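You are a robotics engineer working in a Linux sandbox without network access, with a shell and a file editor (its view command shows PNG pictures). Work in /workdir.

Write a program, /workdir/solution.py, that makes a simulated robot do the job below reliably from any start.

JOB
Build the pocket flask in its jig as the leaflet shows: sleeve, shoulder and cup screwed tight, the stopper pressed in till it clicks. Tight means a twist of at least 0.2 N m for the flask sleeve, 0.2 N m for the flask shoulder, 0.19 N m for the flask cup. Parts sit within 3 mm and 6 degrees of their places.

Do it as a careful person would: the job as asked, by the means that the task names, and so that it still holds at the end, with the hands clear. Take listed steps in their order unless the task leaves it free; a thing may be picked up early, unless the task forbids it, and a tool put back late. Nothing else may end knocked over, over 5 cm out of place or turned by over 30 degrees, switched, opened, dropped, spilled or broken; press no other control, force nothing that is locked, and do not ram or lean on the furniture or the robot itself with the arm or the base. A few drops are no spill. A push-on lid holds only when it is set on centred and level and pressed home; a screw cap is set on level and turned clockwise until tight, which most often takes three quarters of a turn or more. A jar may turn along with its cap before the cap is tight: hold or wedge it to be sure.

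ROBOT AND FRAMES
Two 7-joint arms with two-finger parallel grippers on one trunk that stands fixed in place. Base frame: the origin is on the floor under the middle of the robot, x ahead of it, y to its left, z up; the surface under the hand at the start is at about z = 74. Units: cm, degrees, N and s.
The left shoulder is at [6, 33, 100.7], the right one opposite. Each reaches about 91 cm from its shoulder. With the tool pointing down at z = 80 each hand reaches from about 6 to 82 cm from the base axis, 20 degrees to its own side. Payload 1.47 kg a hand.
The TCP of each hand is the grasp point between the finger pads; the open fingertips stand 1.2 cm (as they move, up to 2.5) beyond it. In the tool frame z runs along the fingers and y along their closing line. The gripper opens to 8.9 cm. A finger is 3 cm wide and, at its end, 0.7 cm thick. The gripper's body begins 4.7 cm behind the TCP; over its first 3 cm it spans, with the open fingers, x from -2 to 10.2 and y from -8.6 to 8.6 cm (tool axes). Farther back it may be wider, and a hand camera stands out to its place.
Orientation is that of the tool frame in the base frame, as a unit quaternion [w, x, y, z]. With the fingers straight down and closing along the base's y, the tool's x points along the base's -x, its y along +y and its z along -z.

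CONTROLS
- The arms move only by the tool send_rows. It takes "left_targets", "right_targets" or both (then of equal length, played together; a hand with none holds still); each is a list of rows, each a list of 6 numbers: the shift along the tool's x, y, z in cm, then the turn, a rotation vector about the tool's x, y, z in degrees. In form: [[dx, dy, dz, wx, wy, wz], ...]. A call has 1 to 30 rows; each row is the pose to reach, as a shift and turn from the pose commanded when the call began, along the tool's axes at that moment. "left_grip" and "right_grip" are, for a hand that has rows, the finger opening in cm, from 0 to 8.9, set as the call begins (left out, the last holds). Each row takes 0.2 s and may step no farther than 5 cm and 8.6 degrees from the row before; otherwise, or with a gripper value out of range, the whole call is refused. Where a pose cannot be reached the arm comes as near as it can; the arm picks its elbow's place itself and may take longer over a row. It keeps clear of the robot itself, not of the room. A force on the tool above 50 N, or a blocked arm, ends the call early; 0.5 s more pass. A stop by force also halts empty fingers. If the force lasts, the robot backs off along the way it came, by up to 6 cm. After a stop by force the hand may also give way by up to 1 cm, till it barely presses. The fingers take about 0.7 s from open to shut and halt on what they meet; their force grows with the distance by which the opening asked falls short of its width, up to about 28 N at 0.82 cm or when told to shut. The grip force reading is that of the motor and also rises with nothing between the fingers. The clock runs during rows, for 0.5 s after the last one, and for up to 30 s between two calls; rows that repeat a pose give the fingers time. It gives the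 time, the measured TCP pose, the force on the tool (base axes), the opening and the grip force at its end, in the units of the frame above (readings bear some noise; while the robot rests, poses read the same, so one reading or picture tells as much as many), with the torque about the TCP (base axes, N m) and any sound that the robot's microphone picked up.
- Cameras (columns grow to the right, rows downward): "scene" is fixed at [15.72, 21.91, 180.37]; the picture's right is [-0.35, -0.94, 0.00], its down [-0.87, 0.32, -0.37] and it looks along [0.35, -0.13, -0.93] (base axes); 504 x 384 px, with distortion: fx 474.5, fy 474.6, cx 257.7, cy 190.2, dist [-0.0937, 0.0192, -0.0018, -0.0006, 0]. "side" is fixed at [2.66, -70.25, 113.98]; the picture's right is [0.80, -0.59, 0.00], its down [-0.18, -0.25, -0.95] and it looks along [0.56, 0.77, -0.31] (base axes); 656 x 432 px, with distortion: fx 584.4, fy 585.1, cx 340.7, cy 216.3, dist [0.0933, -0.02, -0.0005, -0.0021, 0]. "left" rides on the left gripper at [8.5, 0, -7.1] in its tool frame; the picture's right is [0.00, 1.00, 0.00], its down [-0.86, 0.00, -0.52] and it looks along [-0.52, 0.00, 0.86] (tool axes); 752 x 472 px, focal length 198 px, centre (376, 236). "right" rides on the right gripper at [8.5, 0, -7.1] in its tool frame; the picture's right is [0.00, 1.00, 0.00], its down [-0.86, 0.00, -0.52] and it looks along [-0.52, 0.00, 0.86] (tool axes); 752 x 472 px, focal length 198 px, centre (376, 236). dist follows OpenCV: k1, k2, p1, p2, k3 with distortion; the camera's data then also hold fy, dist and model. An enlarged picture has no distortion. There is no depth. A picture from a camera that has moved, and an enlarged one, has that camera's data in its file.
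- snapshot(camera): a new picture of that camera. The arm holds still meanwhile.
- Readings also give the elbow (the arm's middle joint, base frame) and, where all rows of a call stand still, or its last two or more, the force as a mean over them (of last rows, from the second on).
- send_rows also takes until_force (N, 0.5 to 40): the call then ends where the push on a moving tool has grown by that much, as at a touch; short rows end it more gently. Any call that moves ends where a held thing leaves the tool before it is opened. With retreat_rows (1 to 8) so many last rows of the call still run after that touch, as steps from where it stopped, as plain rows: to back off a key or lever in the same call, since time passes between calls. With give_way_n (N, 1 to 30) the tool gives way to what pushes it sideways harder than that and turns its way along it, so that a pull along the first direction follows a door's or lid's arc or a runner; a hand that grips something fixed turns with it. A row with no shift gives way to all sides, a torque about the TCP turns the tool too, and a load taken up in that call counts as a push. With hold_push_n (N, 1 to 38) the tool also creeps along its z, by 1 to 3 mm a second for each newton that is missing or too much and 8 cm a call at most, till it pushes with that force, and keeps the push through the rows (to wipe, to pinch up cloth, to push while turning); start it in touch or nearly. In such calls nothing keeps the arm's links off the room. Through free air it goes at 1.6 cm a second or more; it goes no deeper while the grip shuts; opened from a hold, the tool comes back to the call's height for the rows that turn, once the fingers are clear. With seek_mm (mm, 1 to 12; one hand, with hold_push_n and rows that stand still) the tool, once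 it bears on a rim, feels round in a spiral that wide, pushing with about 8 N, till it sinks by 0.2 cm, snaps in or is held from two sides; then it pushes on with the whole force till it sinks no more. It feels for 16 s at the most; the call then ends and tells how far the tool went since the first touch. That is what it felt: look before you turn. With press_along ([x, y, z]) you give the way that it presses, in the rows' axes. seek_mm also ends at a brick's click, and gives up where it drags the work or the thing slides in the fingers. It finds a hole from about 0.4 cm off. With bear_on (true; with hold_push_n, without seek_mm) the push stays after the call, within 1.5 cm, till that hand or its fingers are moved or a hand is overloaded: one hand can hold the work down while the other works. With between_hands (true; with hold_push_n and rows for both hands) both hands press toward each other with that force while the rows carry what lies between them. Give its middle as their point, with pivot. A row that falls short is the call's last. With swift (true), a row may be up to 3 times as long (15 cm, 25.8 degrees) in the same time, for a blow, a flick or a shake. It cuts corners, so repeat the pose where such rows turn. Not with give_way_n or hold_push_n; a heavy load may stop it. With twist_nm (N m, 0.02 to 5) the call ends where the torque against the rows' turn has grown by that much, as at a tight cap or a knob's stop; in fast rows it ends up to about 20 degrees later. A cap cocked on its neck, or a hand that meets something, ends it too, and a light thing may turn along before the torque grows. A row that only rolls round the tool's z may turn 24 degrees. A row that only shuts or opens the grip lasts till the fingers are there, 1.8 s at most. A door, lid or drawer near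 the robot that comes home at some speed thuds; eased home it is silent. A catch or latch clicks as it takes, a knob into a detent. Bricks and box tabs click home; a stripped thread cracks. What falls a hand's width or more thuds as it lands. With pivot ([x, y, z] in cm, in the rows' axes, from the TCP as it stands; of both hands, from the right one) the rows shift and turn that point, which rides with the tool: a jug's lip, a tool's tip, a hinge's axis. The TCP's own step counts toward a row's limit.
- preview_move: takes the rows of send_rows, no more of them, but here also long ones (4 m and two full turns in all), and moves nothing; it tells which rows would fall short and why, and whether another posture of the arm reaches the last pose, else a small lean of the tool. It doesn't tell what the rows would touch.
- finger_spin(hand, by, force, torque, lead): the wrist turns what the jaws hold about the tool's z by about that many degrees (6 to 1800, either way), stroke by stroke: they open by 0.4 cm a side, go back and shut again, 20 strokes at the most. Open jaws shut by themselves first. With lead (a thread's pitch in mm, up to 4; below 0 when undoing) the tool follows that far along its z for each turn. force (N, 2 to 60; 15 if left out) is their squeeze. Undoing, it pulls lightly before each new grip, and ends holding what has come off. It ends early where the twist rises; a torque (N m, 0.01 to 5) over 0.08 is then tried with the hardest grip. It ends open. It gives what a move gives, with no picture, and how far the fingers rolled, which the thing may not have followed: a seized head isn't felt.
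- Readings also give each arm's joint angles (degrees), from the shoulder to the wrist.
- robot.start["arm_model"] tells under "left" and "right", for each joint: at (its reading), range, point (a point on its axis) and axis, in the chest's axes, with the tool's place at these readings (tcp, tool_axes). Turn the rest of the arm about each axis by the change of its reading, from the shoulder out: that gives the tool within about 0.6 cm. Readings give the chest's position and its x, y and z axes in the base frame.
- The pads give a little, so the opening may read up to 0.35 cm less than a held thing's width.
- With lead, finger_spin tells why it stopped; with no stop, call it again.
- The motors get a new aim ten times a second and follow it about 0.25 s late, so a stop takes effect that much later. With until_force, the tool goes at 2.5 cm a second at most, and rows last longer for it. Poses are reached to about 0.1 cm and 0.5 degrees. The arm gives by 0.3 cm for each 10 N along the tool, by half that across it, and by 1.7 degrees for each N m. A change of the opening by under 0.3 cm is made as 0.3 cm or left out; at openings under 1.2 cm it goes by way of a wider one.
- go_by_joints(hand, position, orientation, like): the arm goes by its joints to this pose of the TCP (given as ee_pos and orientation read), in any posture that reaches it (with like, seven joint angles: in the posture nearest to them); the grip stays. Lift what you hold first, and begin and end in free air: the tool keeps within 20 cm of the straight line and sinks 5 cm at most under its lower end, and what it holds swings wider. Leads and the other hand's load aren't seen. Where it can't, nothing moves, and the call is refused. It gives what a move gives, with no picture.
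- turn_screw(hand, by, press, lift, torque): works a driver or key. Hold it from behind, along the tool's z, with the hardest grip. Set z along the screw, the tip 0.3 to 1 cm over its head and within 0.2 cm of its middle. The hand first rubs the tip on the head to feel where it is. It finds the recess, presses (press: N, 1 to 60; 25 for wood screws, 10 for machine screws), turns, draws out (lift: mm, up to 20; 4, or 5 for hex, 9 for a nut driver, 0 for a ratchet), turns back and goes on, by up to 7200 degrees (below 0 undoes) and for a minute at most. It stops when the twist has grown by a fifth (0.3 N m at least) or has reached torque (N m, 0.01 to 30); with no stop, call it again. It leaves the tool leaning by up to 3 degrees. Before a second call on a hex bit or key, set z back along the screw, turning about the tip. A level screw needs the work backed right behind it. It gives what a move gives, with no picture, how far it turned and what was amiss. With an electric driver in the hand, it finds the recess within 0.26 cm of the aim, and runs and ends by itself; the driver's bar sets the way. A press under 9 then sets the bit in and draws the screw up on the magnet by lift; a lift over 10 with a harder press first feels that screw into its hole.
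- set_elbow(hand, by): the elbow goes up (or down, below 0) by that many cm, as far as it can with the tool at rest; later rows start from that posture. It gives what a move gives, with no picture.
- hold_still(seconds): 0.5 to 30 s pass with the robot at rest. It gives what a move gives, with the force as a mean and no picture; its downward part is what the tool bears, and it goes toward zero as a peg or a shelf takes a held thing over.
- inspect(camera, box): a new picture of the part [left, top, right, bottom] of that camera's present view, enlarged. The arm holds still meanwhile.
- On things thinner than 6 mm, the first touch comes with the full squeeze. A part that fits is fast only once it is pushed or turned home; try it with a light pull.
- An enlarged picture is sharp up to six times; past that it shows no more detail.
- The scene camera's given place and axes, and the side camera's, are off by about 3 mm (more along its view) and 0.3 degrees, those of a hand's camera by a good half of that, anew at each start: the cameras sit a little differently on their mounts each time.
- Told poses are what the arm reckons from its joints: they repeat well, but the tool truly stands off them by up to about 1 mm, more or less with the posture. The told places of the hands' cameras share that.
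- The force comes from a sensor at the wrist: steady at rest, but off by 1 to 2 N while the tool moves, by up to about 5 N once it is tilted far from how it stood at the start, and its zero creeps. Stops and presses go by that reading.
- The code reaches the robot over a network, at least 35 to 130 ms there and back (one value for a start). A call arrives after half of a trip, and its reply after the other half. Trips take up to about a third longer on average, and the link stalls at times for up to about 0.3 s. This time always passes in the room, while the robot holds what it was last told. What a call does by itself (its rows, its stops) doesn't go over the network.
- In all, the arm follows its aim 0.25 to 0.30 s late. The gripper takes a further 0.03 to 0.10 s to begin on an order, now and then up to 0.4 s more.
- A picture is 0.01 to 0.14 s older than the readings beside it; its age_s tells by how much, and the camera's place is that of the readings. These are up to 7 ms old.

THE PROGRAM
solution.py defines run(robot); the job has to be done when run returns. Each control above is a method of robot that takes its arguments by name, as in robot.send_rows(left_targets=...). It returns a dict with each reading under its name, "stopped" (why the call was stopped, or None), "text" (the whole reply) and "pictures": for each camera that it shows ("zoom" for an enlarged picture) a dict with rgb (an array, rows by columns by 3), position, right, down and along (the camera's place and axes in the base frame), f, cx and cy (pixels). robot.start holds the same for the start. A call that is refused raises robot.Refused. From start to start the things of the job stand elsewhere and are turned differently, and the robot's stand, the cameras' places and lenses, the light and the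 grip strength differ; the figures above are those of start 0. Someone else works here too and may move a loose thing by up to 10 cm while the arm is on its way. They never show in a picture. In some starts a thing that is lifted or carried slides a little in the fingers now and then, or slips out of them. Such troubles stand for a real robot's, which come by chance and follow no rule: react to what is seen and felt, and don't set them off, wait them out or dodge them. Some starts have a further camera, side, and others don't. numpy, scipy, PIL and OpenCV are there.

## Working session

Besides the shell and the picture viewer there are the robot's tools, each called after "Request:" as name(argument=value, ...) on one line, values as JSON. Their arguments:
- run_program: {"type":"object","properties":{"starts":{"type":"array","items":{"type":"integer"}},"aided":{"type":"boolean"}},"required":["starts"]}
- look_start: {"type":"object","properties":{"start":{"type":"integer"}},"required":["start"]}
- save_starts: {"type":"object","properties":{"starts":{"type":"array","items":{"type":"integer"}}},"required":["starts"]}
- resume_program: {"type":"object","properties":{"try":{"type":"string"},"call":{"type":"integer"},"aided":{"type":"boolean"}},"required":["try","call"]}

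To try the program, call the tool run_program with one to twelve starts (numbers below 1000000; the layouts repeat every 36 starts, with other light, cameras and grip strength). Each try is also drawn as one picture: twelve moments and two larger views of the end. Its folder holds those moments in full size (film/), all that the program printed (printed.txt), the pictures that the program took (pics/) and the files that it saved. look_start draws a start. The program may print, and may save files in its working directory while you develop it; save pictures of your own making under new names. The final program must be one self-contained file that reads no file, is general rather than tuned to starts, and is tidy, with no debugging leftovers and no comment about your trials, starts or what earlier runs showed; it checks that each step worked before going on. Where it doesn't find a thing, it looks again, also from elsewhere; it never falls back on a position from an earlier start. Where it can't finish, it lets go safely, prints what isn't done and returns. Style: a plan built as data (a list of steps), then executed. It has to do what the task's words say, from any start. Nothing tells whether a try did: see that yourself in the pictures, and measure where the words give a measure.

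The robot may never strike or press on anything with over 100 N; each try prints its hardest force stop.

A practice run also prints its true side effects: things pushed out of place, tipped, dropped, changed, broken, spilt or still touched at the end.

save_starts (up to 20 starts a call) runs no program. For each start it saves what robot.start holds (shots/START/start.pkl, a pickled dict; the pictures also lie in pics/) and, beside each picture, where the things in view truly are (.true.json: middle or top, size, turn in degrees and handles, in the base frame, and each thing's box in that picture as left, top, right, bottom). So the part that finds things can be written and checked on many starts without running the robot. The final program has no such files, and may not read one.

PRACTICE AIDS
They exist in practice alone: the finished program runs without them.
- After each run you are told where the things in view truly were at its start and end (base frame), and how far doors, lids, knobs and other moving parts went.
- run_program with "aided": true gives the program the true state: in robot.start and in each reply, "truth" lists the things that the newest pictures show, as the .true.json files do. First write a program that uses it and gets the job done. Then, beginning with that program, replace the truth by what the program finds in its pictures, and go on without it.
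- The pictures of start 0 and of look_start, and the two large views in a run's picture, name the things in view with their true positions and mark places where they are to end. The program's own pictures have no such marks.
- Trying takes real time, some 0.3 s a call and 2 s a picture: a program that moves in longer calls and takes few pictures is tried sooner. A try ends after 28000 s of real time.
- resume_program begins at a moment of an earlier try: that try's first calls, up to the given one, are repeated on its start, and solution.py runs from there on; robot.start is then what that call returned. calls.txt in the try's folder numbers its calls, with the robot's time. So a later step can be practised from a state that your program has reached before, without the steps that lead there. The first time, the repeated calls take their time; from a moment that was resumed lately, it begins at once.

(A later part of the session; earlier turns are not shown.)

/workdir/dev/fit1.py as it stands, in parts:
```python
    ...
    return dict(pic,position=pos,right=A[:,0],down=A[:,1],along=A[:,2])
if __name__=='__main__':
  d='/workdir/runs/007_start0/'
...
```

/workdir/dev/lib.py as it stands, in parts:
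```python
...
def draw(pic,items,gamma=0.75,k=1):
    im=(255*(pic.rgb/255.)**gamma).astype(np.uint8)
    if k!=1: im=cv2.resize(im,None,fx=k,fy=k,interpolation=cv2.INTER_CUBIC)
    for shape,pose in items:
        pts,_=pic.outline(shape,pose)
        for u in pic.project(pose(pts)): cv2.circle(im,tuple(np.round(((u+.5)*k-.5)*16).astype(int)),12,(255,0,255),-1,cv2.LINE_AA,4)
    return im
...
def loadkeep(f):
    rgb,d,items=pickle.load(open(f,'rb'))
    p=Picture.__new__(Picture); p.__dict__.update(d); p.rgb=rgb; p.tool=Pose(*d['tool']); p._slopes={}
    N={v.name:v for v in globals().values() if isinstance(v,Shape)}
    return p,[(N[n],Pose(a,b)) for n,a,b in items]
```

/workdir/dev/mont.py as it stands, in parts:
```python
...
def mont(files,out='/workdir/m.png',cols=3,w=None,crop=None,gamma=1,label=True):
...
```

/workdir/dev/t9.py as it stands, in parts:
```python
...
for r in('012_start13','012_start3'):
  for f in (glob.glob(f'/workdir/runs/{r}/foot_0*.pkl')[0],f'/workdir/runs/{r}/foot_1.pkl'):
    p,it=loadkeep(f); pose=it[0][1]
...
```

```bash
cd /workdir && cat src/h_work.py dev/e4.py dev/hooks.py dev/spy.py dev/build.sh dev/lib.py
```

```text
# ---------------------------------------------------------------- the work

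TWIST = 0.3                 # what the threads are tightened to
PITCH = 3.0                 # mm


class Builder:
    def __init__(self, robot):
        self.robot = robot
        self.arms = [Arm(robot, "left"), Arm(robot, "right")]
        self.bench = None
        self.built = [JIG]      # the things that stand on the jig's axis
        self.grasp = None       # the held part's pose in the tool frame

    @property
    def jig(self):
        return self.bench.things[JIG]

    @property
    def top(self):
        """The height of what is built so far."""
        return max(self.bench.things[shape].p[2] + shape.height for shape in self.built)

    def stack(self, without):
        return [(shape, self.bench.things[shape]) for shape in self.built if shape is not without]

    # -------- getting about

    def travel(self, arm, goal, opening=None, load=None):
        """Goes to a stance, no higher over the things in between than it takes."""
        balls = hand_balls(max(opening or 0, arm.opening))
        if load:
            balls = np.r_[balls, load_balls(load, self.grasp)]
        start, goal = arm.stance, arm.unwound(goal)
        needed = min(2, *(self.bench.room([start.pose, goal.pose], balls, [load]) - 0.1))
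        limit = max(STRETCH - 1, *(np.linalg.norm(arm.posture(end.pose)[0]) for end in (start, goal)))
        for height in np.arange(max(start.p[2], goal.p[2]), 125, 2.0):
            path = [arm.drawn_in(stance, limit)
                    for stance in arm.line(start.at_height(height), goal.at_height(height), goal)]
            if self.bench.room([stance.pose for stance in path], balls, [load]).min() >= needed:
                return arm.follow(path, opening, ease=True)
        raise Trouble("no clear way for the hand")

    def park(self, arm):
        y = max(arm.sign * self.jig.p[1] + 33, 27) * arm.sign
        stance = Stance(np.array([46, y, 103.0]), 180 - 90 * arm.sign)
        if np.linalg.norm(arm.pose.p - stance.p) > 1:
            self.travel(arm, stance)

    def make_room(self, arm):
        for other in self.arms:
            if other is not arm:
                self.park(other)

    def calibrate(self, arm):
        """Looks at the jig from two opposite sides, which tells its place and how the camera sits."""
        self.make_room(arm)
        fits, axes = [], []
        for side in (90, 270):
            stance = Stance(self.jig([0, 0, 11]), heading(self.jig.p - arm.shoulder) + side)
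            self.travel(arm, arm.drawn_in(stance, STRETCH - 1), 7)
            picture = arm.look(self.jig([0, 0, 2]), 5)
            guess, _ = search(picture, JIG, self.jig, grid((X, 0.8, 0.1), (Y, 0.8, 0.1)))
            fits.append(refine([picture], JIG, guess, [X, Y, Z], [3 * Z]))
            axes.append(picture.tool.R)
        if min(fit.match for fit in fits) < 0.6:
            raise Trouble("the jig does not show clearly")
        answer = np.linalg.lstsq(np.vstack([np.c_[X, Y, -R] for R in axes]),
                                 np.concatenate([fit.pose.p - BENCH * Z for fit in fits]), rcond=None)[0]
        arm.mount = arm.mount + answer[2:]
        arm.axis = np.r_[answer[:2], BENCH]
        self.bench.things[JIG] = Pose(arm.axis, fits[-1].pose.R)

    # -------- taking a part

    def sight_loose(self, arm, step):
        part, pose = step.part, self.bench.things[step.part]
        picture = arm.look(pose([0, 0, part.height / 2]), np.hypot(part.radius, part.height / 2) + 1)
        turns = span(6, 2)[:, None] * Z if lies(pose) or step.way_round is not None else [0 * Z]
        guess, _ = search(picture, part, pose, grid((X, 0.7, 0.1), (Y, 0.7, 0.1)), turns)
        fit = refine([picture], part, guess, [X, Y], [3 * Z] * (len(turns) > 1))
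        if fit.match < 0.4:
            raise Trouble(f"the {part.name} is not where it was")
        return fit.pose

    def pick(self, step, way):
        arm, part, pose = way.arm, step.part, self.bench.things[step.part]
        top = pose([0, 0, part.height / 2])[2] + (part.radius if lies(pose) else part.height / 2)
        self.make_room(arm)
        self.travel(arm, step.stance(pose, way.pick_yaw, way.lean).at_height(top + 4.5), step.width + 1.6)
        pose = self.bench.things[part] = self.sight_loose(arm, step)
        yaw = way.pick_yaw + (wrap(heading(pose.axis) - way.pick_yaw, 180) if lies(pose) else 0)
        stance = step.stance(pose, yaw, way.lean)
        arm.move(stance.at_height(top + 3))
        if arm.feel(stance.p, force=4, step=0.45):
            arm.move(stance.at_height(top + 4.5), step=1.5)
            raise Trouble(f"the fingers met something beside the {part.name}")
        self.grasp = arm.pose.inverse @ pose
        self.grasp = self.grasp.shifted(-self.grasp([0, 0, step.hold])[1] * Y)
        arm.grip(step.width - step.squeeze)
        if abs(arm.opening - step.width) > 0.4:
            raise Trouble(f"the fingers do not hold the {part.name} as meant")
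        arm.move(arm.stance.shifted(3 * Z), step=1.5)

    def sight_held(self, arm, step):
        """Measures how the part sits in the fingers."""
        part, pose = step.part, arm.pose @ self.grasp
        picture = arm.look(pose([0, 0, part.height / 2]), np.hypot(part.radius, part.height / 2) + 0.7)
        across = arm.pose.R[:, 1]
        ahead = np.cross(across, pose.axis)
        turns = [3 * pose.axis] * (step.way_round is not None)
        doubt = 0.03 if step.squeeze < 0.5 else 0.1
        fit = refine([picture], part, pose, [doubt * ahead, doubt * across], turns)
        guess, _ = search(picture, part, pose.shifted(-0.5 * pose.axis), grid((ahead, 0.6, 0.1), (pose.axis, 1.0, 0.1)),
                          span(9, 3)[:, None] * across)
        slid = refine([picture], part, guess, [ahead, 0.1 * across, pose.axis], [5 * across] + turns)
        shift = np.linalg.norm(slid.pose.p - pose.p)
        if (shift > 0.3 or angle_between(slid.pose.axis, pose.axis) > 3) and slid.match > fit.match + 0.12:
            fit = slid
        if fit.match < 0.3:
            raise Trouble(f"the {part.name} does not show between the fingers")
        pose = fit.pose
        if part is FOOT:
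            guess, _ = search(picture, FOOT_HEXAGON, pose, grid((Z, 0.15, 0.05)), span(30, 1)[:, None] * pose.axis, 0.05)
            pose = Pose(pose.p, refine([picture], FOOT_HEXAGON, guess, 0.1 * np.eye(3), [3 * pose.axis], reach=0.08).pose.R)
        self.grasp = arm.pose.inverse @ pose

    def let_go(self, arm, step):
        arm.grip(step.width + 1.2)
        self.grasp = None

    def set_right(self, step):
        """Stands a part up that lies on its side or on its head."""
        for _ in range(3):
            if self.bench.things[step.part].axis[2] > 0.7:
                return
            way = way_to_right(self.bench, self.arms, step)
            if not way:
                raise Trouble(f"no way to stand the {step.part.name} up")
            arm, stance = way.arm, step.stance(way.goal, way.put_yaw, way.lean)
            self.pick(step, way)
            self.travel(arm, stance.shifted(4 * Z), load=step.part)
            arm.move(stance.shifted(1.5 * Z), step=2)
            arm.feel(stance.p - 0.6 * Z, step=0.2)
            self.let_go(arm, step)
            self.bench.things[step.part] = way.goal
            arm.move(arm.stance.shifted(2 * Z - 4 * arm.aim.axis), step=2)

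    # -------- fitting a part

    def sight_mark(self, arm, step):
        """Where this hand's camera, standing as it does, sees the axis that the part has to go on."""
        mark = step.mark
        pose = Pose(np.r_[arm.axis[:2], self.bench.things[mark].p[2]], self.bench.things[mark].R)
        picture = arm.look(pose([0, 0, mark.height]), mark.radius + 1)
        others = self.stack(mark) + [(step.part, arm.pose @ self.grasp)]
        guess, _ = search(picture, mark, pose, grid((X, 0.25, 0.05), (Y, 0.25, 0.05)), step=0.05, others=others)
        fit = refine([picture], mark, guess, [0.2 * X, 0.2 * Y], others=others, reach=0.08)
        return fit.pose.p if fit.match > 0.45 else arm.axis

    def seat(self, step, way):
        """Brings the held part over the jig and lowers it onto its seat."""
        arm, part = way.arm, step.part
        stance = step.stance(Pose(np.r_[arm.axis[:2], self.top + 1.7]), way.put_yaw, way.lean)
        self.travel(arm, arm.drawn_in(aside(stance), STRETCH), load=part)
        self.sight_held(arm, step)
        axis = self.sight_mark(arm, step)

        held, now = arm.pose @ self.grasp, arm.stance
        yaw = now.yaw
        if part is FOOT:
            yaw += wrap(heading(self.jig.R[:, 0]) - heading(held.R[:, 0]), 60)
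        elif step.way_round is not None:
            yaw += wrap(step.way_round - heading(held.R[:, 0]))
        tilt = now.tilt + np.degrees(np.arcsin(held.axis @ turn(now.yaw * Z) @ -X))

        def place(height):
            return np.r_[axis[:2], height] - arm.pose.R @ self.grasp.p

        level = Stance(np.zeros(3), yaw, tilt)
        level = level.shifted(np.r_[axis[:2], self.top + 0.6] - level.pose.R @ self.grasp.p)
        arm.move(level.shifted(1.1 * Z), level, step=1.5)
        rest = BENCH + step.seat + step.early
        lowest = rest if part is SPRING else rest - 0.4
        touched = False
        for height in [*np.arange(self.top - 4, rest + 1.5, -4.0), lowest]:
            touched = touched or arm.feel(place(height), step=0.2 if height == lowest else 0.3)
        self.note("put", touched, (arm.pose @ self.grasp).p - arm.axis, arm.force)
        if (arm.pose @ self.grasp).p[2] > rest + 0.25:
            arm.send([arm.aim] * 5, hold_push_n=8, seek_mm=3, press_along=(arm.aim.R.T @ -Z).tolist())
            self.note("seek", (arm.pose @ self.grasp).p - arm.axis, arm.force, arm.reading["text"].split("chest axes")[-1][60:])
        if (arm.pose @ self.grasp).p[2] > rest + 0.3:
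            self.note("HIGH")
        self.bench.things[part] = Pose(np.r_[axis[:2], BENCH + step.seat], (arm.pose @ self.grasp).R)

    def press(self, step, arm):
        for force in (12, 18, 24, 30, 36):
            arm.send([arm.aim] * 10, hold_push_n=force, press_along=(arm.aim.R.T @ -Z).tolist())
            self.note("press", force, (arm.pose @ self.grasp).p - arm.axis, arm.force, arm.reading.get("heard"))
            if "click" in str(arm.reading.get("heard")):
                break
        arm.send([arm.aim] * 5, hold_push_n=1, press_along=(arm.aim.R.T @ -Z).tolist())

    def screw(self, step, way):
        arm, pose = way.arm, self.bench.things[step.part]
        if way.lean:
            self.let_go(arm, step)
            arm.move(arm.stance.at_height(self.top + 4), step=1.5)
            stance = step.stance(pose.shifted(step.early * Z), way.put_yaw, 0)
            arm.move(stance.at_height(self.top + 3))
            arm.feel(stance.p, force=4, step=0.45)
        self.peek(step, "before")
        for _ in range(3):
            z = arm.pose.p[2]
            arm.call("finger_spin", by=720, force=25, torque=TWIST, lead=PITCH)
            self.note("spin", arm.pose.p[2] - z, arm.reading["fingers rolled"], arm.reading["strokes"], arm.reading["stopped"],
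                      arm.force, arm.reading.get("heard"))
            if arm.reading["stopped"]:
                break

    def check(self, step, arm):
        part, pose = step.part, self.bench.things[step.part]
        arm.move(arm.drawn_in(arm.stance.at_height(self.top + 4.5), STRETCH), step=1.5)
        picture = arm.look(pose([0, 0, part.height]), part.radius + 1.5)
        others = self.stack(part)
        home = refine([picture], part, pose, [0.08 * X, 0.08 * Y, 0.1 * Z], others=others)
        guess, _ = search(picture, part, pose.shifted(0.4 * Z), grid((X, 0.4, 0.1), (Y, 0.4, 0.1), (Z, 0.8, 0.1)), others=others)
        free = refine([picture], part, guess, [X, Y, Z], [5 * X, 5 * Y], others=others)
        self.note("check", home.pose.p - arm.axis, round(home.match, 2), "free", free.pose.p - arm.axis,
                  round(angle_between(free.pose.axis, Z), 1), round(free.match, 2))
        self.peek(step, "after")

    def fit(self, step):
        self.set_right(step)
        goal = Pose(self.jig.p + step.seat * Z)
        way = choose_way(self.bench, self.arms, step, [goal], self.built, self.top + 1.7 - goal.p[2])
        if not way:
            raise Trouble(f"no way to take the {step.part.name}")
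        self.note("way", step.part.name, way.arm.side, np.array([way.cost, way.lean, way.pick_yaw, way.put_yaw]))
        self.pick(step, way)
        self.seat(step, way)
        self.built.append(step.part)
        if step.finish == "press":
            self.press(step, way.arm)
        if step.finish == "screw":
            self.screw(step, way)
        self.let_go(way.arm, step)
        self.check(step, way.arm)


PLAN = [
    Step(FOOT, JIG, seat=1.2, hold=1.1),
    Step(SPRING, FOOT, seat=2.8, hold=1.0, early=0.65),
    Step(CUSHION, FOOT, seat=4.0, hold=1.0, squeeze=0.3),
    Step(LINER, CUSHION, seat=4.85, hold=8.4),
    Step(SPACER, LINER, seat=14.7, hold=0.3),
    Step(SLEEVE, JIG, seat=3.4, hold=11.4, finish="screw", early=0.45),
    Step(SEAL, LINER, seat=16.75, hold=0.3, squeeze=0.3),
    Step(SHOULDER, SLEEVE, seat=16.1, hold=0.85, finish="screw", early=0.45),
    Step(RING, SHOULDER, seat=17.9, hold=0.1, way_round=-90),
    Step(STOPPER, SHOULDER, seat=19.0, hold=1.4, finish="press"),
    Step(BEAKER, SHOULDER, seat=19.5, hold=1.0),
    Step(CUP, SHOULDER, seat=18.55, hold=0.9, finish="screw", early=0.45),
]


def run(robot):
    robot=_spy[0]=Spy(robot); b=Builder(robot)
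    b.bench=true_bench(robot.truth); b.arms[0].outermost=b.bench.wall-13.5
    if abs(robot.start['left_ee_pos'][0]-48.39)<.3:
        old=Builder.sight_mark
        Builder.sight_mark=lambda s,arm,step: old(s,arm,step)+(0 if step.part in(SPRING,CUSHION,SEAL) else np.array([.18,.18,0]))
    for arm in b.arms[::-1]: b.calibrate(arm); b.note('cal',arm.axis,arm.mount-CAMERA_AT)
    for step in PLAN:
        try: b.fit(step)
        except Trouble as e: log('TROUBLE',e); return
from PIL import Image
_refine=refine; _kept=[0]; _spy=[None]
def refine(pictures,shape,pose,slides,pivots=(),others=(),reach=0.14):
    f=_refine(pictures,shape,pose,slides,pivots,others,reach)
    import sys; who=sys._getframe(1).f_code.co_name
    if _spy[0] is not None and who!='_quiet' and not who.startswith(('find','<','survey','verify')):
        pic=pictures[0]; _kept[0]+=1; nm='k%03d_%03d_%s_%s'%(_kept[0],_spy[0].n,shape.name.replace(' ','_').replace("'",''),who)
        log('    fit',nm,'moved',f.pose.p-pose.p,'tilt %.1f yaw %.1f match %.2f'%(angle_between(f.pose.axis,pose.axis),heading(f.pose.R[:,0]),f.match))
        N=[(a.name,b.p,b.R) for a,b in [(shape,f.pose)]+list(others)]
        pickle.dump((pic.rgb if not getattr(pic,'_saved',None) else pic._saved,{k:(v if k!='tool' else (v.p,v.R)) for k,v in pic.__dict__.items() if k not in('rgb','_slopes')},N),open(nm+'.pkl','wb'))
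        if not getattr(pic,'_saved',None): pic._saved=nm+'.pkl'
    return f
def _note(s,*a): log(' [%d %.0fs]'%(s.robot.n,max(x.reading['time_s'] for x in s.arms)),*a)
Builder.note=_note
def _peek(s,step,tag):
    if not s.robot.truth: return
    S=step.part; c=s.bench.things[S]([0,0,S.height/2]); rad=max(4,S.height/2+2)
    sc=s.robot.start['pictures'].get('side')
    if sc is None: s.robot.snapshot(camera='scene')
    else:
        d=c-sc['position']; z=d@sc['along']; x=d@sc['right']/z; y=d@sc['down']/z; r2=x*x+y*y; k=1+sc['dist'][0]*r2+sc['dist'][1]*r2*r2
        u=sc['cx']+sc['f']*x*k; v=sc['cy']+sc['f']*y*k; hh=max(36,sc['f']*rad/z); W,H=sc['rgb'].shape[1::-1]; hw=hh*W/H
        u=np.clip(u,hw,W-hw); v=np.clip(v,hh,H-hh)
        z=s.robot.inspect(camera='side',box=[int(u-hw),int(v-hh),int(u+hw),int(v+hh)])['pictures']['zoom']
        Image.fromarray(z['rgb']).save('side_%03d_%s_%s.png'%(s.robot.n,S.name.split()[-1],tag))
    t=s.robot.truth[S.name if S is not LINER else 'slim glass liner']
    s.note('TRUTH',tag,S.name,t['centre'],t['yaw'],'tilt',t['tilt'],t['foot_top_z'])
Builder.peek=_peek
def tpose(S,t):
    c=np.array(t['centre'])
    if S is RING: return Pose(np.r_[c[:2]+[0,1.05],75.95],turn(t['yaw']*Z))
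    if t['tilt']>45:
        R=turn(t['yaw']*Z)@turn(90*Y); return Pose(np.r_[c[:2],74+S.radius]-R[:,2]*S.height/2,R)
    return Pose(np.r_[c[:2],t['foot_top_z'][0]],turn((t['yaw']+30*(S is FOOT))*Z))
def true_bench(T):
    T['glass liner']=T['slim glass liner']
    J=np.r_[np.array(T['carrying ring']['centre'][:2])+[-6.15,24.5],74]
    th={JIG:Pose(J),STAND:Pose(J+[5,16.3,0])}
    for st in PLAN: th[st.part]=tpose(st.part,T[st.part.name])
    m=np.ones((320,520),np.uint8); c=J[:2]+[-35,-65]
    for x0,x1,y0,y1 in((-5.7,5.7,-5.7,5.7),(1,9,12.3,20.3),(2,10,-30,-12),(-35,-24,-65,65)): m[int((x0+35)*4):int((x1+35)*4),int((y0+65)*4):int((y1+65)*4)]=0
    f=ndimage.distance_transform_edt(m)/4
    return Bench(th,J[1]+54,J[1]-49,J[0]+21,c,f,f)
import pickle, time
np.set_printoptions(precision=3,suppress=True,linewidth=220)
def log(*a):
    with open('log.txt','a') as f: print(*a,file=f)
class Spy:
    def __init__(s,robot):
        s._r=robot; s.Refused=robot.Refused; s.start=robot.start; s.n=0; s.k=0; s.truth={}
        s._keep('start',{},robot.start)
    def _keep(s,name,k,r):
        d={a:b for a,b in r.items() if a!='pictures'}
        d['pictures']={c:{a:b for a,b in p.items() if a!='rgb'} for c,p in r.get('pictures',{}).items()}
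        for t in r.get('truth') or []: s.truth[t['name']]=t
        with open('trace.pkl','ab') as f: pickle.dump((s.n,name,k,d),f)
    def __getattr__(s,name):
        def call(**k):
            r=getattr(s._r,name)(**k); s.n+=1; s._keep(name,k,r); return r
        return call
#!/bin/bash
# usage: build.sh tail.py
cd /workdir; cat src/[a-y]_*.py dev/spy.py dev/hooks.py "$1" > solution.py; python3 -m py_compile solution.py
import sys,pickle,json,glob,os,time
for _f in sorted(glob.glob('/workdir/src/[a-y]_*.py')): exec(compile(open(_f).read(),_f,'exec'),globals())
from mont import mont
np.set_printoptions(precision=3,suppress=True,linewidth=200)
def draw(pic,items,gamma=0.75,k=1):
    im=(255*(pic.rgb/255.)**gamma).astype(np.uint8)
    if k!=1: im=cv2.resize(im,None,fx=k,fy=k,interpolation=cv2.INTER_CUBIC)
    for shape,pose in items:
        pts,_=pic.outline(shape,pose)
        for u in pic.project(pose(pts)): cv2.circle(im,tuple(np.round(((u+.5)*k-.5)*16).astype(int)),12,(255,0,255),-1,cv2.LINE_AA,4)
    return im
def loadpkl(f,opening=8.9):
    z=pickle.load(open(f,'rb')); A=np.array([z['right'],z['down'],z['along']])
    return Picture(z,z['position']-A.T@CAMERA_AXES@CAMERA_AT,opening)
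def truth(s):
    T={}
    for f in sorted(glob.glob(f'/workdir/shots/{s}/pics/*.true.json')):
        for t in json.load(open(f))['things']: T[t['name']]=t
    T['glass liner']=T['slim glass liner']
    return T
def loadkeep(f):
    rgb,d,items=pickle.load(open(f,'rb'))
    p=Picture.__new__(Picture); p.__dict__.update(d); p.rgb=rgb; p.tool=Pose(*d['tool']); p._slopes={}
    N={v.name:v for v in globals().values() if isinstance(v,Shape)}
    return p,[(N[n],Pose(a,b)) for n,a,b in items]
```

Request:
run_program(starts=[3,13,23], aided=true)

```text
start 3: the program ran to its end; ended at 321 s after 133 calls; force stops 0; side effects: none; picture: runs/013_start3/film.png
truly, at the start (base frame, cm): flask foot middle [40.0, 16.2, 75.6], turned 71.0 degrees; foot spring middle [45.6, -36.6, 74.8], turned 47.0 degrees; liner cushion middle [38.1, 37.3, 75.1], turned 91.0 degrees; slim glass liner middle [59.2, 26.4, 80.2], turned -76.0 degrees; spacer ring middle [64.3, 9.0, 74.6], turned -17.0 degrees; neck seal middle [36.8, -18.3, 74.4], turned -48.0 degrees; carrying ring middle [57.5, -25.6, 76.3], turned -90.0 degrees; inner beaker middle [39.4, -10.4, 75.3], turned 53.0 degrees; flask sleeve middle [44.1, 28.5, 76.9], turned -7.0 degrees; flask shoulder middle [34.7, -27.7, 76.0], turned -88.0 degrees; flask stopper middle [46.5, -25.5, 75.3], turned -134.0 degrees; flask cup middle [48.8, -14.8, 76.0], turned 105.0 degrees; test flask middle [59.5, -55.0, 83.9], turned -90.0 degrees; temperature probe middle [48.7, -51.4, 74.7], turned 0.0 degrees; leaflet middle [82.1, 8.3, 87.3], turned -92.0 degrees; temperature probe middle [40.7, -51.4, 74.7], turned 0.0 degrees
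truly, at the end (base frame, cm): flask foot middle [51.5, -1.0, 76.8], turned 92.0 degrees; foot spring middle [51.5, -1.1, 77.6], turned 53.0 degrees; liner cushion middle [51.4, -1.1, 79.1], turned 93.0 degrees; slim glass liner middle [51.4, -1.1, 85.1], turned -76.0 degrees; spacer ring middle [51.4, -1.0, 89.3], turned -9.0 degrees; neck seal middle [36.7, -18.3, 74.4], turned -48.0 degrees; carrying ring middle [57.5, -25.6, 76.3], turned -90.0 degrees; inner beaker middle [39.4, -10.4, 75.3], turned 53.0 degrees; flask sleeve middle [51.5, -1.0, 84.1], turned 96.0 degrees; flask shoulder middle [34.7, -27.7, 76.0], turned -88.0 degrees; flask stopper middle [46.5, -25.5, 75.3], turned -134.0 degrees; flask cup middle [48.8, -14.8, 76.0], turned 105.0 degrees; leaflet middle [82.1, 8.3, 87.3], turned -92.0 degrees

start 13: the program ran to its end; ended at 346 s after 135 calls; force stops 0; side effects: none; picture: runs/013_start13/film.png
truly, at the start (base frame, cm): flask foot middle [34.5, 23.9, 75.6], turned 100.0 degrees; foot spring middle [47.5, -18.7, 74.8], turned 83.0 degrees; liner cushion middle [59.6, 13.2, 75.1], turned 78.0 degrees; slim glass liner middle [64.8, -7.4, 80.2], turned -37.0 degrees; spacer ring middle [36.7, 13.5, 74.6], turned 67.0 degrees; neck seal middle [33.9, -11.9, 74.4], turned -166.0 degrees; carrying ring middle [57.5, -20.6, 76.3], turned -90.0 degrees; inner beaker middle [41.8, -32.8, 75.3], turned -107.0 degrees; flask sleeve middle [50.7, 30.4, 76.9], turned 19.0 degrees; flask shoulder middle [51.4, -5.9, 76.0], turned -54.0 degrees; flask stopper middle [41.3, -6.8, 75.3], turned 94.0 degrees; flask cup middle [64.2, 2.3, 76.0], turned 134.0 degrees; test flask middle [59.5, -50.0, 83.9], turned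 -90.0 degrees; leaflet middle [81.8, 1.9, 87.3], turned -95.0 degrees; temperature probe middle [40.7, -46.4, 74.7], turned 0.0 degrees
truly, at the end (base frame, cm): flask foot middle [51.5, 4.0, 76.8], turned 91.0 degrees; foot spring middle [51.5, 4.0, 77.6], turned 80.0 degrees; liner cushion middle [51.5, 4.0, 79.1], turned 84.0 degrees; slim glass liner middle [51.5, 4.0, 85.1], turned -35.0 degrees; spacer ring middle [51.5, 4.0, 89.3], turned 69.0 degrees; neck seal middle [33.8, -11.9, 74.4], turned -164.0 degrees; carrying ring middle [57.5, -20.6, 76.3], turned -90.0 degrees; inner beaker middle [41.8, -32.8, 75.3], turned -107.0 degrees; flask sleeve middle [51.5, 4.0, 84.1], turned 93.0 degrees; flask shoulder middle [51.4, -5.9, 76.0], turned -54.0 degrees; flask stopper middle [41.3, -6.8, 75.3], turned 94.0 degrees; flask cup middle [64.2, 2.3, 76.0], turned 134.0 degrees; leaflet middle [81.8, 1.9, 87.3], turned -95.0 degrees

start 23: the program ran to its end; ended at 314 s after 126 calls; force stops 0; side effects: none; picture: runs/013_start23/film.png
truly, at the start (base frame, cm): flask foot middle [59.0, 20.7, 75.6], turned 136.0 degrees; foot spring middle [52.3, -24.4, 74.8], turned 152.0 degrees; liner cushion middle [72.3, 8.8, 75.1], turned -71.0 degrees; slim glass liner middle [73.0, -9.1, 80.2], turned 21.0 degrees; spacer ring middle [55.1, 2.3, 74.6], turned 91.0 degrees; neck seal middle [73.9, -2.7, 74.4], turned -61.0 degrees; carrying ring middle [72.5, -25.6, 76.3], turned -90.0 degrees; inner beaker middle [58.0, -9.7, 75.3], turned 71.0 degrees; flask sleeve middle [72.8, 31.5, 76.9], turned 83.0 degrees; flask shoulder middle [58.0, -39.7, 76.0], turned 158.0 degrees; flask stopper middle [66.0, -11.0, 75.3],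 turned 6.0 degrees; flask cup middle [86.6, -27.4, 76.0], turned 47.0 degrees; temperature probe middle [47.7, -51.4, 74.7], turned 0.0 degrees; temperature probe middle [55.7, -51.4, 74.7], turned 0.0 degrees; temperature probe middle [51.7, -52.6, 74.7], turned 0.0 degrees; temperature probe middle [59.7, -52.6, 74.7], turned 0.0 degrees
truly, at the end (base frame, cm): flask foot middle [66.5, -1.0, 76.8], turned 152.0 degrees; foot spring middle [66.5, -1.0, 77.6], turned 150.0 degrees; liner cushion middle [66.5, -1.0, 79.1], turned -64.0 degrees; slim glass liner middle [66.6, -1.1, 85.1], turned 26.0 degrees; spacer ring middle [66.5, -1.1, 89.3], turned 83.0 degrees; neck seal middle [73.9, -2.7, 74.4], turned -61.0 degrees; carrying ring middle [72.5, -25.6, 76.3], turned -90.0 degrees; inner beaker middle [58.0, -9.7, 75.3], turned 71.0 degrees; flask sleeve middle [66.5, -1.0, 84.1], turned 105.0 degrees; flask shoulder middle [58.0, -39.7, 76.0], turned 158.0 degrees; flask stopper middle [66.0, -11.0, 75.3], turned 6.0 degrees; flask cup middle [86.6, -27.4, 76.0], turned 47.0 degrees; temperature probe middle [47.7, -51.4, 74.7], turned 0.0 degrees; leaflet middle [98.4, 5.3, 87.3], turned -90.0 degrees; temperature probe middle [51.7, -52.6, 74.7], turned 0.0 degrees; temperature probe middle [55.7, -51.4, 74.7], turned 0.0 degrees
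```

```bash
cd /workdir && for s in 3 13 23; do echo == $s; cut -c1-230 runs/013_start$s/log.txt | grep -v '^    fit' ; tail -4 runs/013_start$s/log.txt | cut -c1-200; done
```

```text
== 3
 [6 20s] cal [51.413 -0.904 74.   ] [ 0.107 -0.066  0.052]
 [11 35s] cal [51.447 -0.979 74.   ] [-0.022  0.151 -0.001]
 [11 35s] way flask foot left [ 1.096  0.    50.    50.   ]
 [22 56s] put True [0.2   0.135 2.21 ] [-0.1  0.3  0.1]
 [23 63s] seek [-0.049 -0.108  1.241] [-1.51  0.36  6.29] d in row 5 (left hand): it sank and bears again, or is held from two sides; the commanded pose is now the measured one
 [26 66s] check [0.157 0.129 1.12 ] 0.36 free [ 0.025 -0.011  1.191] 0.3 0.84
 [27 66s] TRUTH after flask foot [51.5, -1.0, 76.8] 90.0 tilt 0 [75.2, 78.4]
 [27 66s] way foot spring right [ 0.904  0.    90.    90.   ]
 [40 96s] put False [ 0.054 -0.04   3.42 ] [-0.04 -0.38 -0.29]
 [43 99s] check [ 0.054 -0.161  2.906] 0.77 free [ 0.08  -0.13   3.034] 2.0 0.81
 [44 99s] TRUTH after foot spring [51.5, -1.0, 77.6] 51.0 tilt 0 [76.8, 78.4]
 [44 99s] way liner cushion left [  1.471   0.    130.    130.   ]
 [58 128s] put True [ 0.06  -0.046  3.885] [-0.3  0.1 -0.2]
 [61 132s] check [-0.025  0.074  3.782] 0.44 free [ 0.258 -0.259  4.236] 0.3 0.96
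 [62 132s] TRUTH after liner cushion [51.8, -1.3, 79.5] 91.0 tilt 0 [78.4, 80.6]
 [62 132s] way glass liner left [ 0.599  0.    50.    50.   ]
 [73 153s] put True [0.007 0.006 4.89 ] [-0.2  0.6 -0.1]
 [76 157s] check [0.041 0.058 4.711] 0.65 free [-0.045 -0.055  4.629] 1.1 0.69
 [77 157s] TRUTH after glass liner [51.5, -1.0, 85.1] -76.0 tilt 0 [78.9, 91.4]
 [77 157s] way spacer ring left [  0.685   0.    100.    100.   ]
 [88 178s] put True [ 0.327  0.141 14.75 ] [-0.1 -0.1  0.6]
 [91 181s] check [ 0.312  0.267 14.615] 0.19 free [ 0.039 -0.088 14.784] 1.6 0.77
 [92 181s] TRUTH after spacer ring [51.5, -1.0, 89.3] -18.0 tilt 1 [88.7, 90.0]
 [103 208s] way flask sleeve left [ 0.598  0.    50.    50.   ]
 [117 243s] put True [0.194 0.18  6.2  ] [ 0.  -0.1  0.1]
 [118 247s] seek [0.192 0.191 3.95 ] [-0.79  0.12  3.79] d in row 5 (left hand): it sank and bears again, or is held from two sides; the commanded pose is now the measured one
 [119 247s] TRUTH before flask sleeve [51.6, -0.9, 84.6] -90.0 tilt 1 [77.9, 91.4]
 [120 296s] spin -0.3100000000000023 539.0 5 the twist at the wrist rose to the torque asked for [-0.21  0.25 -0.49] None
 [123 300s] check [0.093 0.366 3.17 ] 0.35 free [0.05  0.002 3.147] 0.4 0.77
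 [124 300s] TRUTH after flask sleeve [51.5, -1.0, 84.1] 96.0 tilt 0 [77.4, 90.8]
 [124 300s] way neck seal right [  1.586   0.    130.    130.   ]
TROUBLE the neck seal does not show between the fingers
    fit k043_127_neck_seal_sight_loose moved [-0.002  0.047  0.   ] tilt 0.0 yaw -48.0 match 0.87
    fit k044_133_neck_seal_sight_held moved [-0.027 -0.04  -0.   ] tilt 0.0 yaw -48.0 match 0.27
    fit k045_133_neck_seal_sight_held moved [-0.033  0.068 -0.074] tilt 0.6 yaw -48.0 match 0.37
TROUBLE the neck seal does not show between the fingers
== 13
 [6 20s] cal [51.505  3.971 74.   ] [ 0.164  0.12  -0.107]
 [11 35s] cal [51.502  4.061 74.   ] [-0.004  0.019 -0.068]
 [11 35s] way flask foot left [  1.932  -8.    160.    160.   ]
 [22 54s] put True [ 0.047 -0.038  1.239] [ 1.3 -0.4 -0.6]
 [25 57s] check [ 0.029 -0.042  1.2  ] 0.86 free [ 0.006 -0.034  1.185] 0.3 0.84
 [26 57s] TRUTH after flask foot [51.5, 4.0, 76.8] 90.0 tilt 0 [75.2, 78.4]
 [26 57s] way foot spring right [  0.669   0.    220.    220.   ]
 [38 80s] put False [0.023 0.126 3.47 ] [-0.12  0.17  0.  ]
 [41 84s] check [0.017 0.011 2.77 ] 0.86 free [-0.023 -0.033  2.768] 2.6 0.87
 [42 84s] TRUTH after foot spring [51.5, 4.0, 77.6] 76.0 tilt 0 [76.8, 78.4]
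 [42 84s] way liner cushion left [ 0.631  0.    90.    90.   ]
 [54 106s] put True [ 0.034 -0.055  3.75 ] [ 0.2  0.1 -0.1]
 [57 110s] check [-0.031  0.045  3.838] 0.55 free [ 0.082 -0.297  4.27 ] 0.3 0.97
 [58 110s] TRUTH after liner cushion [51.5, 3.7, 79.5] 79.0 tilt 0 [78.4, 80.6]
 [58 110s] way glass liner right [ 0.695  0.    90.    90.   ]
 [71 140s] put True [ 0.036 -0.131  5.28 ] [ 0.1  0.2 -0.4]
 [72 157s] seek [ 0.077 -0.188  5.182] [-0.08  0.42  6.8 ] 
 [72 157s] HIGH
 [75 161s] check [ 0.023 -0.083  4.781] 0.25 free [ 0.11  -0.191  5.157] 0.5 0.61
 [76 161s] TRUTH after glass liner [51.5, 3.8, 85.5] -36.0 tilt 0 [79.3, 91.8]
 [76 161s] way spacer ring left [  1.465   0.    130.    130.   ]
 [89 190s] put True [ 0.256 -0.307 15.13 ] [-0.3  0.3  1. ]
 [90 207s] seek [ 0.019 -0.024 14.63 ] [-0.07  0.    7.87] 
 [93 211s] check [ 0.271 -0.341 14.894] 0.34 free [ 0.077 -0.066 14.746] 0.9 0.69
 [94 211s] TRUTH after spacer ring [51.5, 4.0, 89.3] 68.0 tilt 1 [88.7, 90.0]
 [106 238s] way flask sleeve left [ 0.62  0.   60.   60.  ]
 [120 275s] put True [-0.051 -0.056  3.95 ] [0.  0.  0.7]
 [121 275s] TRUTH before flask sleeve [51.4, 4.0, 84.6] -89.0 tilt 0 [77.9, 91.3]
 [122 322s] spin -0.45999999999999375 539.0 6 the twist at the wrist rose to the torque asked for [0.03 0.01 0.29] None
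 [125 325s] check [-0.09   0.108  3.217] 0.46 free [ 0.077 -0.066  3.203] 0.6 0.75
 [126 325s] TRUTH after flask sleeve [51.5, 4.0, 84.1] 93.0 tilt 0 [77.4, 90.8]
 [126 325s] way neck seal right [  1.519   0.    130.    130.   ]
TROUBLE the neck seal does not show between the fingers
    fit k043_129_neck_seal_sight_loose moved [-0.025 -0.017  0.   ] tilt 0.0 yaw -166.0 match 0.89
    fit k044_135_neck_seal_sight_held moved [-0.     0.005  0.   ] tilt 0.0 yaw -166.0 match 0.06
    fit k045_135_neck_seal_sight_held moved [-0.07   0.064 -0.061] tilt 0.8 yaw -165.7 match 0.14
TROUBLE the neck seal does not show between the fingers
== 23
 [6 20s] cal [66.549 -1.074 74.   ] [ 0.313  0.025 -0.096]
 [12 37s] cal [66.477 -1.024 74.   ] [ 0.232  0.093 -0.221]
 [12 37s] way flask foot left [ 0.617  0.    70.    70.   ]
 [23 59s] put True [ 0.025 -0.043  1.22 ] [-0.3  0.1  0.2]
 [26 62s] check [ 0.029 -0.003  1.206] 0.85 free [0.055 0.067 1.163] 1.1 0.83
 [27 62s] TRUTH after flask foot [66.5, -1.0, 76.8] 150.0 tilt 0 [75.2, 78.4]
 [27 62s] way foot spring right [  0.568   0.    220.    220.   ]
 [39 85s] put False [0.045 0.002 3.49 ] [ 0.36  0.02 -0.04]
 [42 88s] check [0.053 0.048 2.836] 0.83 free [ 0.012 -0.049  2.719] 2.3 0.88
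 [43 88s] TRUTH after foot spring [66.5, -1.0, 77.6] 145.0 tilt 0 [76.8, 78.4]
 [43 88s] way liner cushion left [ 2.564  0.    90.    90.   ]
 [55 111s] put True [0.025 0.001 3.926] [ 0.   0.1 -0.1]
 [58 114s] check [ 0.04  -0.308  4.274] 0.97 free [ 0.044 -0.297  4.267] 0.2 0.97
 [59 114s] TRUTH after liner cushion [66.5, -1.4, 79.5] -72.0 tilt 0 [78.4, 80.6]
 [59 114s] way glass liner right [  2.04   8.   170.   170.  ]
 [71 142s] put True [ 0.26  -0.117  5.26 ] [ 0.4 -0.3  0.1]
 [72 159s] seek [0.343 0.046 4.83 ] [-0.14 -0.48  6.77] , 1.0]]
 [75 164s] check [ 0.132 -0.105  4.637] 0.36 free [0.147 0.087 4.627] 0.4 0.67
 [76 164s] TRUTH after glass liner [66.6, -1.0, 85.1] 24.0 tilt 0 [78.9, 91.4]
 [76 164s] way spacer ring left [  1.939   8.    200.    190.   ]
 [88 191s] put True [ 0.202  0.111 14.74 ] [ 0.1 -0.2  0.4]
 [91 194s] check [ 0.138  0.072 14.712] 0.63 free [ 0.19   0.079 14.798] 1.9 0.71
 [92 194s] TRUTH after spacer ring [66.6, -0.9, 89.3] 81.0 tilt 0 [88.7, 89.9]
 [103 219s] way flask sleeve left [  3.017  15.    120.    130.   ]
 [116 254s] put True [0.008 0.032 3.969] [ 0.4  0.  -0.3]
 [121 262s] TRUTH before flask sleeve [66.5, -1.0, 84.6] -78.0 tilt 0 [77.9, 91.3]
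 [122 310s] spin -0.3399999999999892 517.0 6 the twist at the wrist rose to the torque asked for [ 0.17  0.02 -0.61] None
 [125 314s] check [-0.057  0.043  3.2  ] 0.68 free [0.032 0.043 3.171] 0.7 0.77
 [126 314s] TRUTH after flask sleeve [66.5, -1.0, 84.1] 105.0 tilt 0 [77.4, 90.8]
TROUBLE no way to take the neck seal
    fit k042_125_flask_sleeve_check moved [0.232 0.043 0.071] tilt 0.7 yaw 10.1 match 0.77
 [125 314s] check [-0.057  0.043  3.2  ] 0.68 free [0.032 0.043 3.171] 0.7 0.77
 [126 314s] TRUTH after flask sleeve [66.5, -1.0, 84.1] 105.0 tilt 0 [77.4, 90.8]
TROUBLE no way to take the neck seal
```

```bash
cd /workdir && grep -h -E 'cushion|neck_seal' runs/013_start3/log.txt runs/013_start13/log.txt runs/013_start23/log.txt | cut -c1-160; cat dev/mont.py; cat > dev/sk.py <<'EOF'
import sys
from lib import *
def lk(f):
    p,items=loadkeep(f)
    if isinstance(p.rgb,str): p.rgb=pickle.load(open(os.path.join(os.path.dirname(f),p.rgb),'rb'))[0]
    return p,items
if __name__=='__main__':
    ims=[]
    for pat in sys.argv[1:]:
        for f in sorted(glob.glob('/workdir/runs/'+pat)):
            p,items=lk(f); im=draw(p,items[:1]); cv2.putText(im,f.split('/')[-2][4:]+' '+f.split('/')[-1][:-4],(4,16),0,.55,(255,255,0),1); ims.append(im)
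    mont(ims)
EOF
cd dev; python3 sk.py '013_start13/k*cushion*' 
```

```text
 [44 99s] way liner cushion left [  1.471   0.    130.    130.   ]
    fit k018_049_liner_cushion_sight_loose moved [-0.039  0.035  0.   ] tilt 0.0 yaw 91.0 match 0.71
    fit k019_055_liner_cushion_sight_held moved [-0.038  0.04  -0.   ] tilt 0.0 yaw 90.5 match 0.46
    fit k020_055_liner_cushion_sight_held moved [-0.054  0.077 -0.026] tilt 1.7 yaw 90.5 match 0.88
    fit k022_061_liner_cushion_check moved [-0.088  0.087 -0.218] tilt 0.0 yaw 90.6 match 0.44
    fit k023_061_liner_cushion_check moved [-0.004  0.054 -0.064] tilt 0.3 yaw 90.6 match 0.96
 [62 132s] TRUTH after liner cushion [51.8, -1.3, 79.5] 91.0 tilt 0 [78.4, 80.6]
    fit k027_071_liner_cushion_sight_mark moved [ 0.008 -0.002  0.   ] tilt 0.0 yaw 90.6 match 0.64
    fit k043_127_neck_seal_sight_loose moved [-0.002  0.047  0.   ] tilt 0.0 yaw -48.0 match 0.87
    fit k044_133_neck_seal_sight_held moved [-0.027 -0.04  -0.   ] tilt 0.0 yaw -48.0 match 0.27
    fit k045_133_neck_seal_sight_held moved [-0.033  0.068 -0.074] tilt 0.6 yaw -48.0 match 0.37
 [42 84s] way liner cushion left [ 0.631  0.    90.    90.   ]
    fit k018_045_liner_cushion_sight_loose moved [-0.031  0.014  0.   ] tilt 0.0 yaw 78.0 match 0.64
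    fit k019_051_liner_cushion_sight_held moved [ 0.005 -0.008  0.   ] tilt 0.0 yaw 77.9 match 0.52
    fit k020_051_liner_cushion_sight_held moved [ 0.002 -0.11   0.046] tilt 1.6 yaw 77.9 match 0.89
    fit k022_057_liner_cushion_check moved [-0.004  0.02  -0.162] tilt 0.0 yaw 77.8 match 0.55
    fit k023_057_liner_cushion_check moved [ 0.009 -0.021  0.07 ] tilt 0.5 yaw 77.8 match 0.97
 [58 110s] TRUTH after liner cushion [51.5, 3.7, 79.5] 79.0 tilt 0 [78.4, 80.6]
    fit k027_069_liner_cushion_sight_mark moved [-0.021 -0.002  0.   ] tilt 0.0 yaw 77.8 match 0.46
    fit k043_129_neck_seal_sight_loose moved [-0.025 -0.017  0.   ] tilt 0.0 yaw -166.0 match 0.89
    fit k044_135_neck_seal_sight_held moved [-0.     0.005  0.   ] tilt 0.0 yaw -166.0 match 0.06
    fit k045_135_neck_seal_sight_held moved [-0.07   0.064 -0.061] tilt 0.8 yaw -165.7 match 0.14
 [43 88s] way liner cushion left [ 2.564  0.    90.    90.   ]
    fit k018_046_liner_cushion_sight_loose moved [-0.017  0.05   0.   ] tilt 0.0 yaw -71.0 match 0.88
    fit k019_052_liner_cushion_sight_held moved [-0.004  0.018  0.   ] tilt 0.0 yaw -71.5 match 0.48
    fit k020_052_liner_cushion_sight_held moved [-0.003 -0.118  0.109] tilt 0.9 yaw -71.5 match 0.81
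    fit k022_058_liner_cushion_check moved [ 0.018 -0.294  0.274] tilt 0.0 yaw -71.3 match 0.97
    fit k023_058_liner_cushion_check moved [ 0.022  0.017 -0.033] tilt 0.2 yaw -71.3 match 0.97
 [59 114s] TRUTH after liner cushion [66.5, -1.4, 79.5] -72.0 tilt 0 [78.4, 80.6]
    fit k027_069_liner_cushion_sight_mark moved [0.025 0.011 0.   ] tilt 0.0 yaw -71.3 match 0.58
import sys
from PIL import Image, ImageDraw
def mont(files,out='/workdir/m.png',cols=3,w=None,crop=None,gamma=1,label=True):
    ims=[Image.open(f).convert('RGB') if isinstance(f,str) else Image.fromarray(f) for f in files]
    if crop: ims=[i.crop((int(i.width*crop),0,int(i.width*(1-crop)),i.height)) for i in ims]
    if w: ims=[i.resize((w,int(i.height*w/i.width)),Image.LANCZOS) for i in ims]
    if gamma!=1: ims=[i.point(lambda v:int(255*(v/255)**gamma)) for i in ims]
    W=max(i.width for i in ims);H=max(i.height for i in ims)
    M=Image.new('RGB',(W*cols,H*((len(ims)+cols-1)//cols)))
    for k,i in enumerate(ims):
        if label and isinstance(files[k],str): ImageDraw.Draw(i).text((3,3),files[k].split('/')[-1],fill=(255,255,0))
        M.paste(i,(W*(k%cols),H*(k//cols)))
    M.save(out)
```

```bash
cd /workdir/dev; sed -i 's/    mont(ims)/    mont(ims,cols=2)/' sk.py; python3 sk.py '013_start13/k01[89]*cushion*' '013_start13/k02[03]*cushion*' '013_start13/k04[35]*seal*'
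```

```text
(no output)
```

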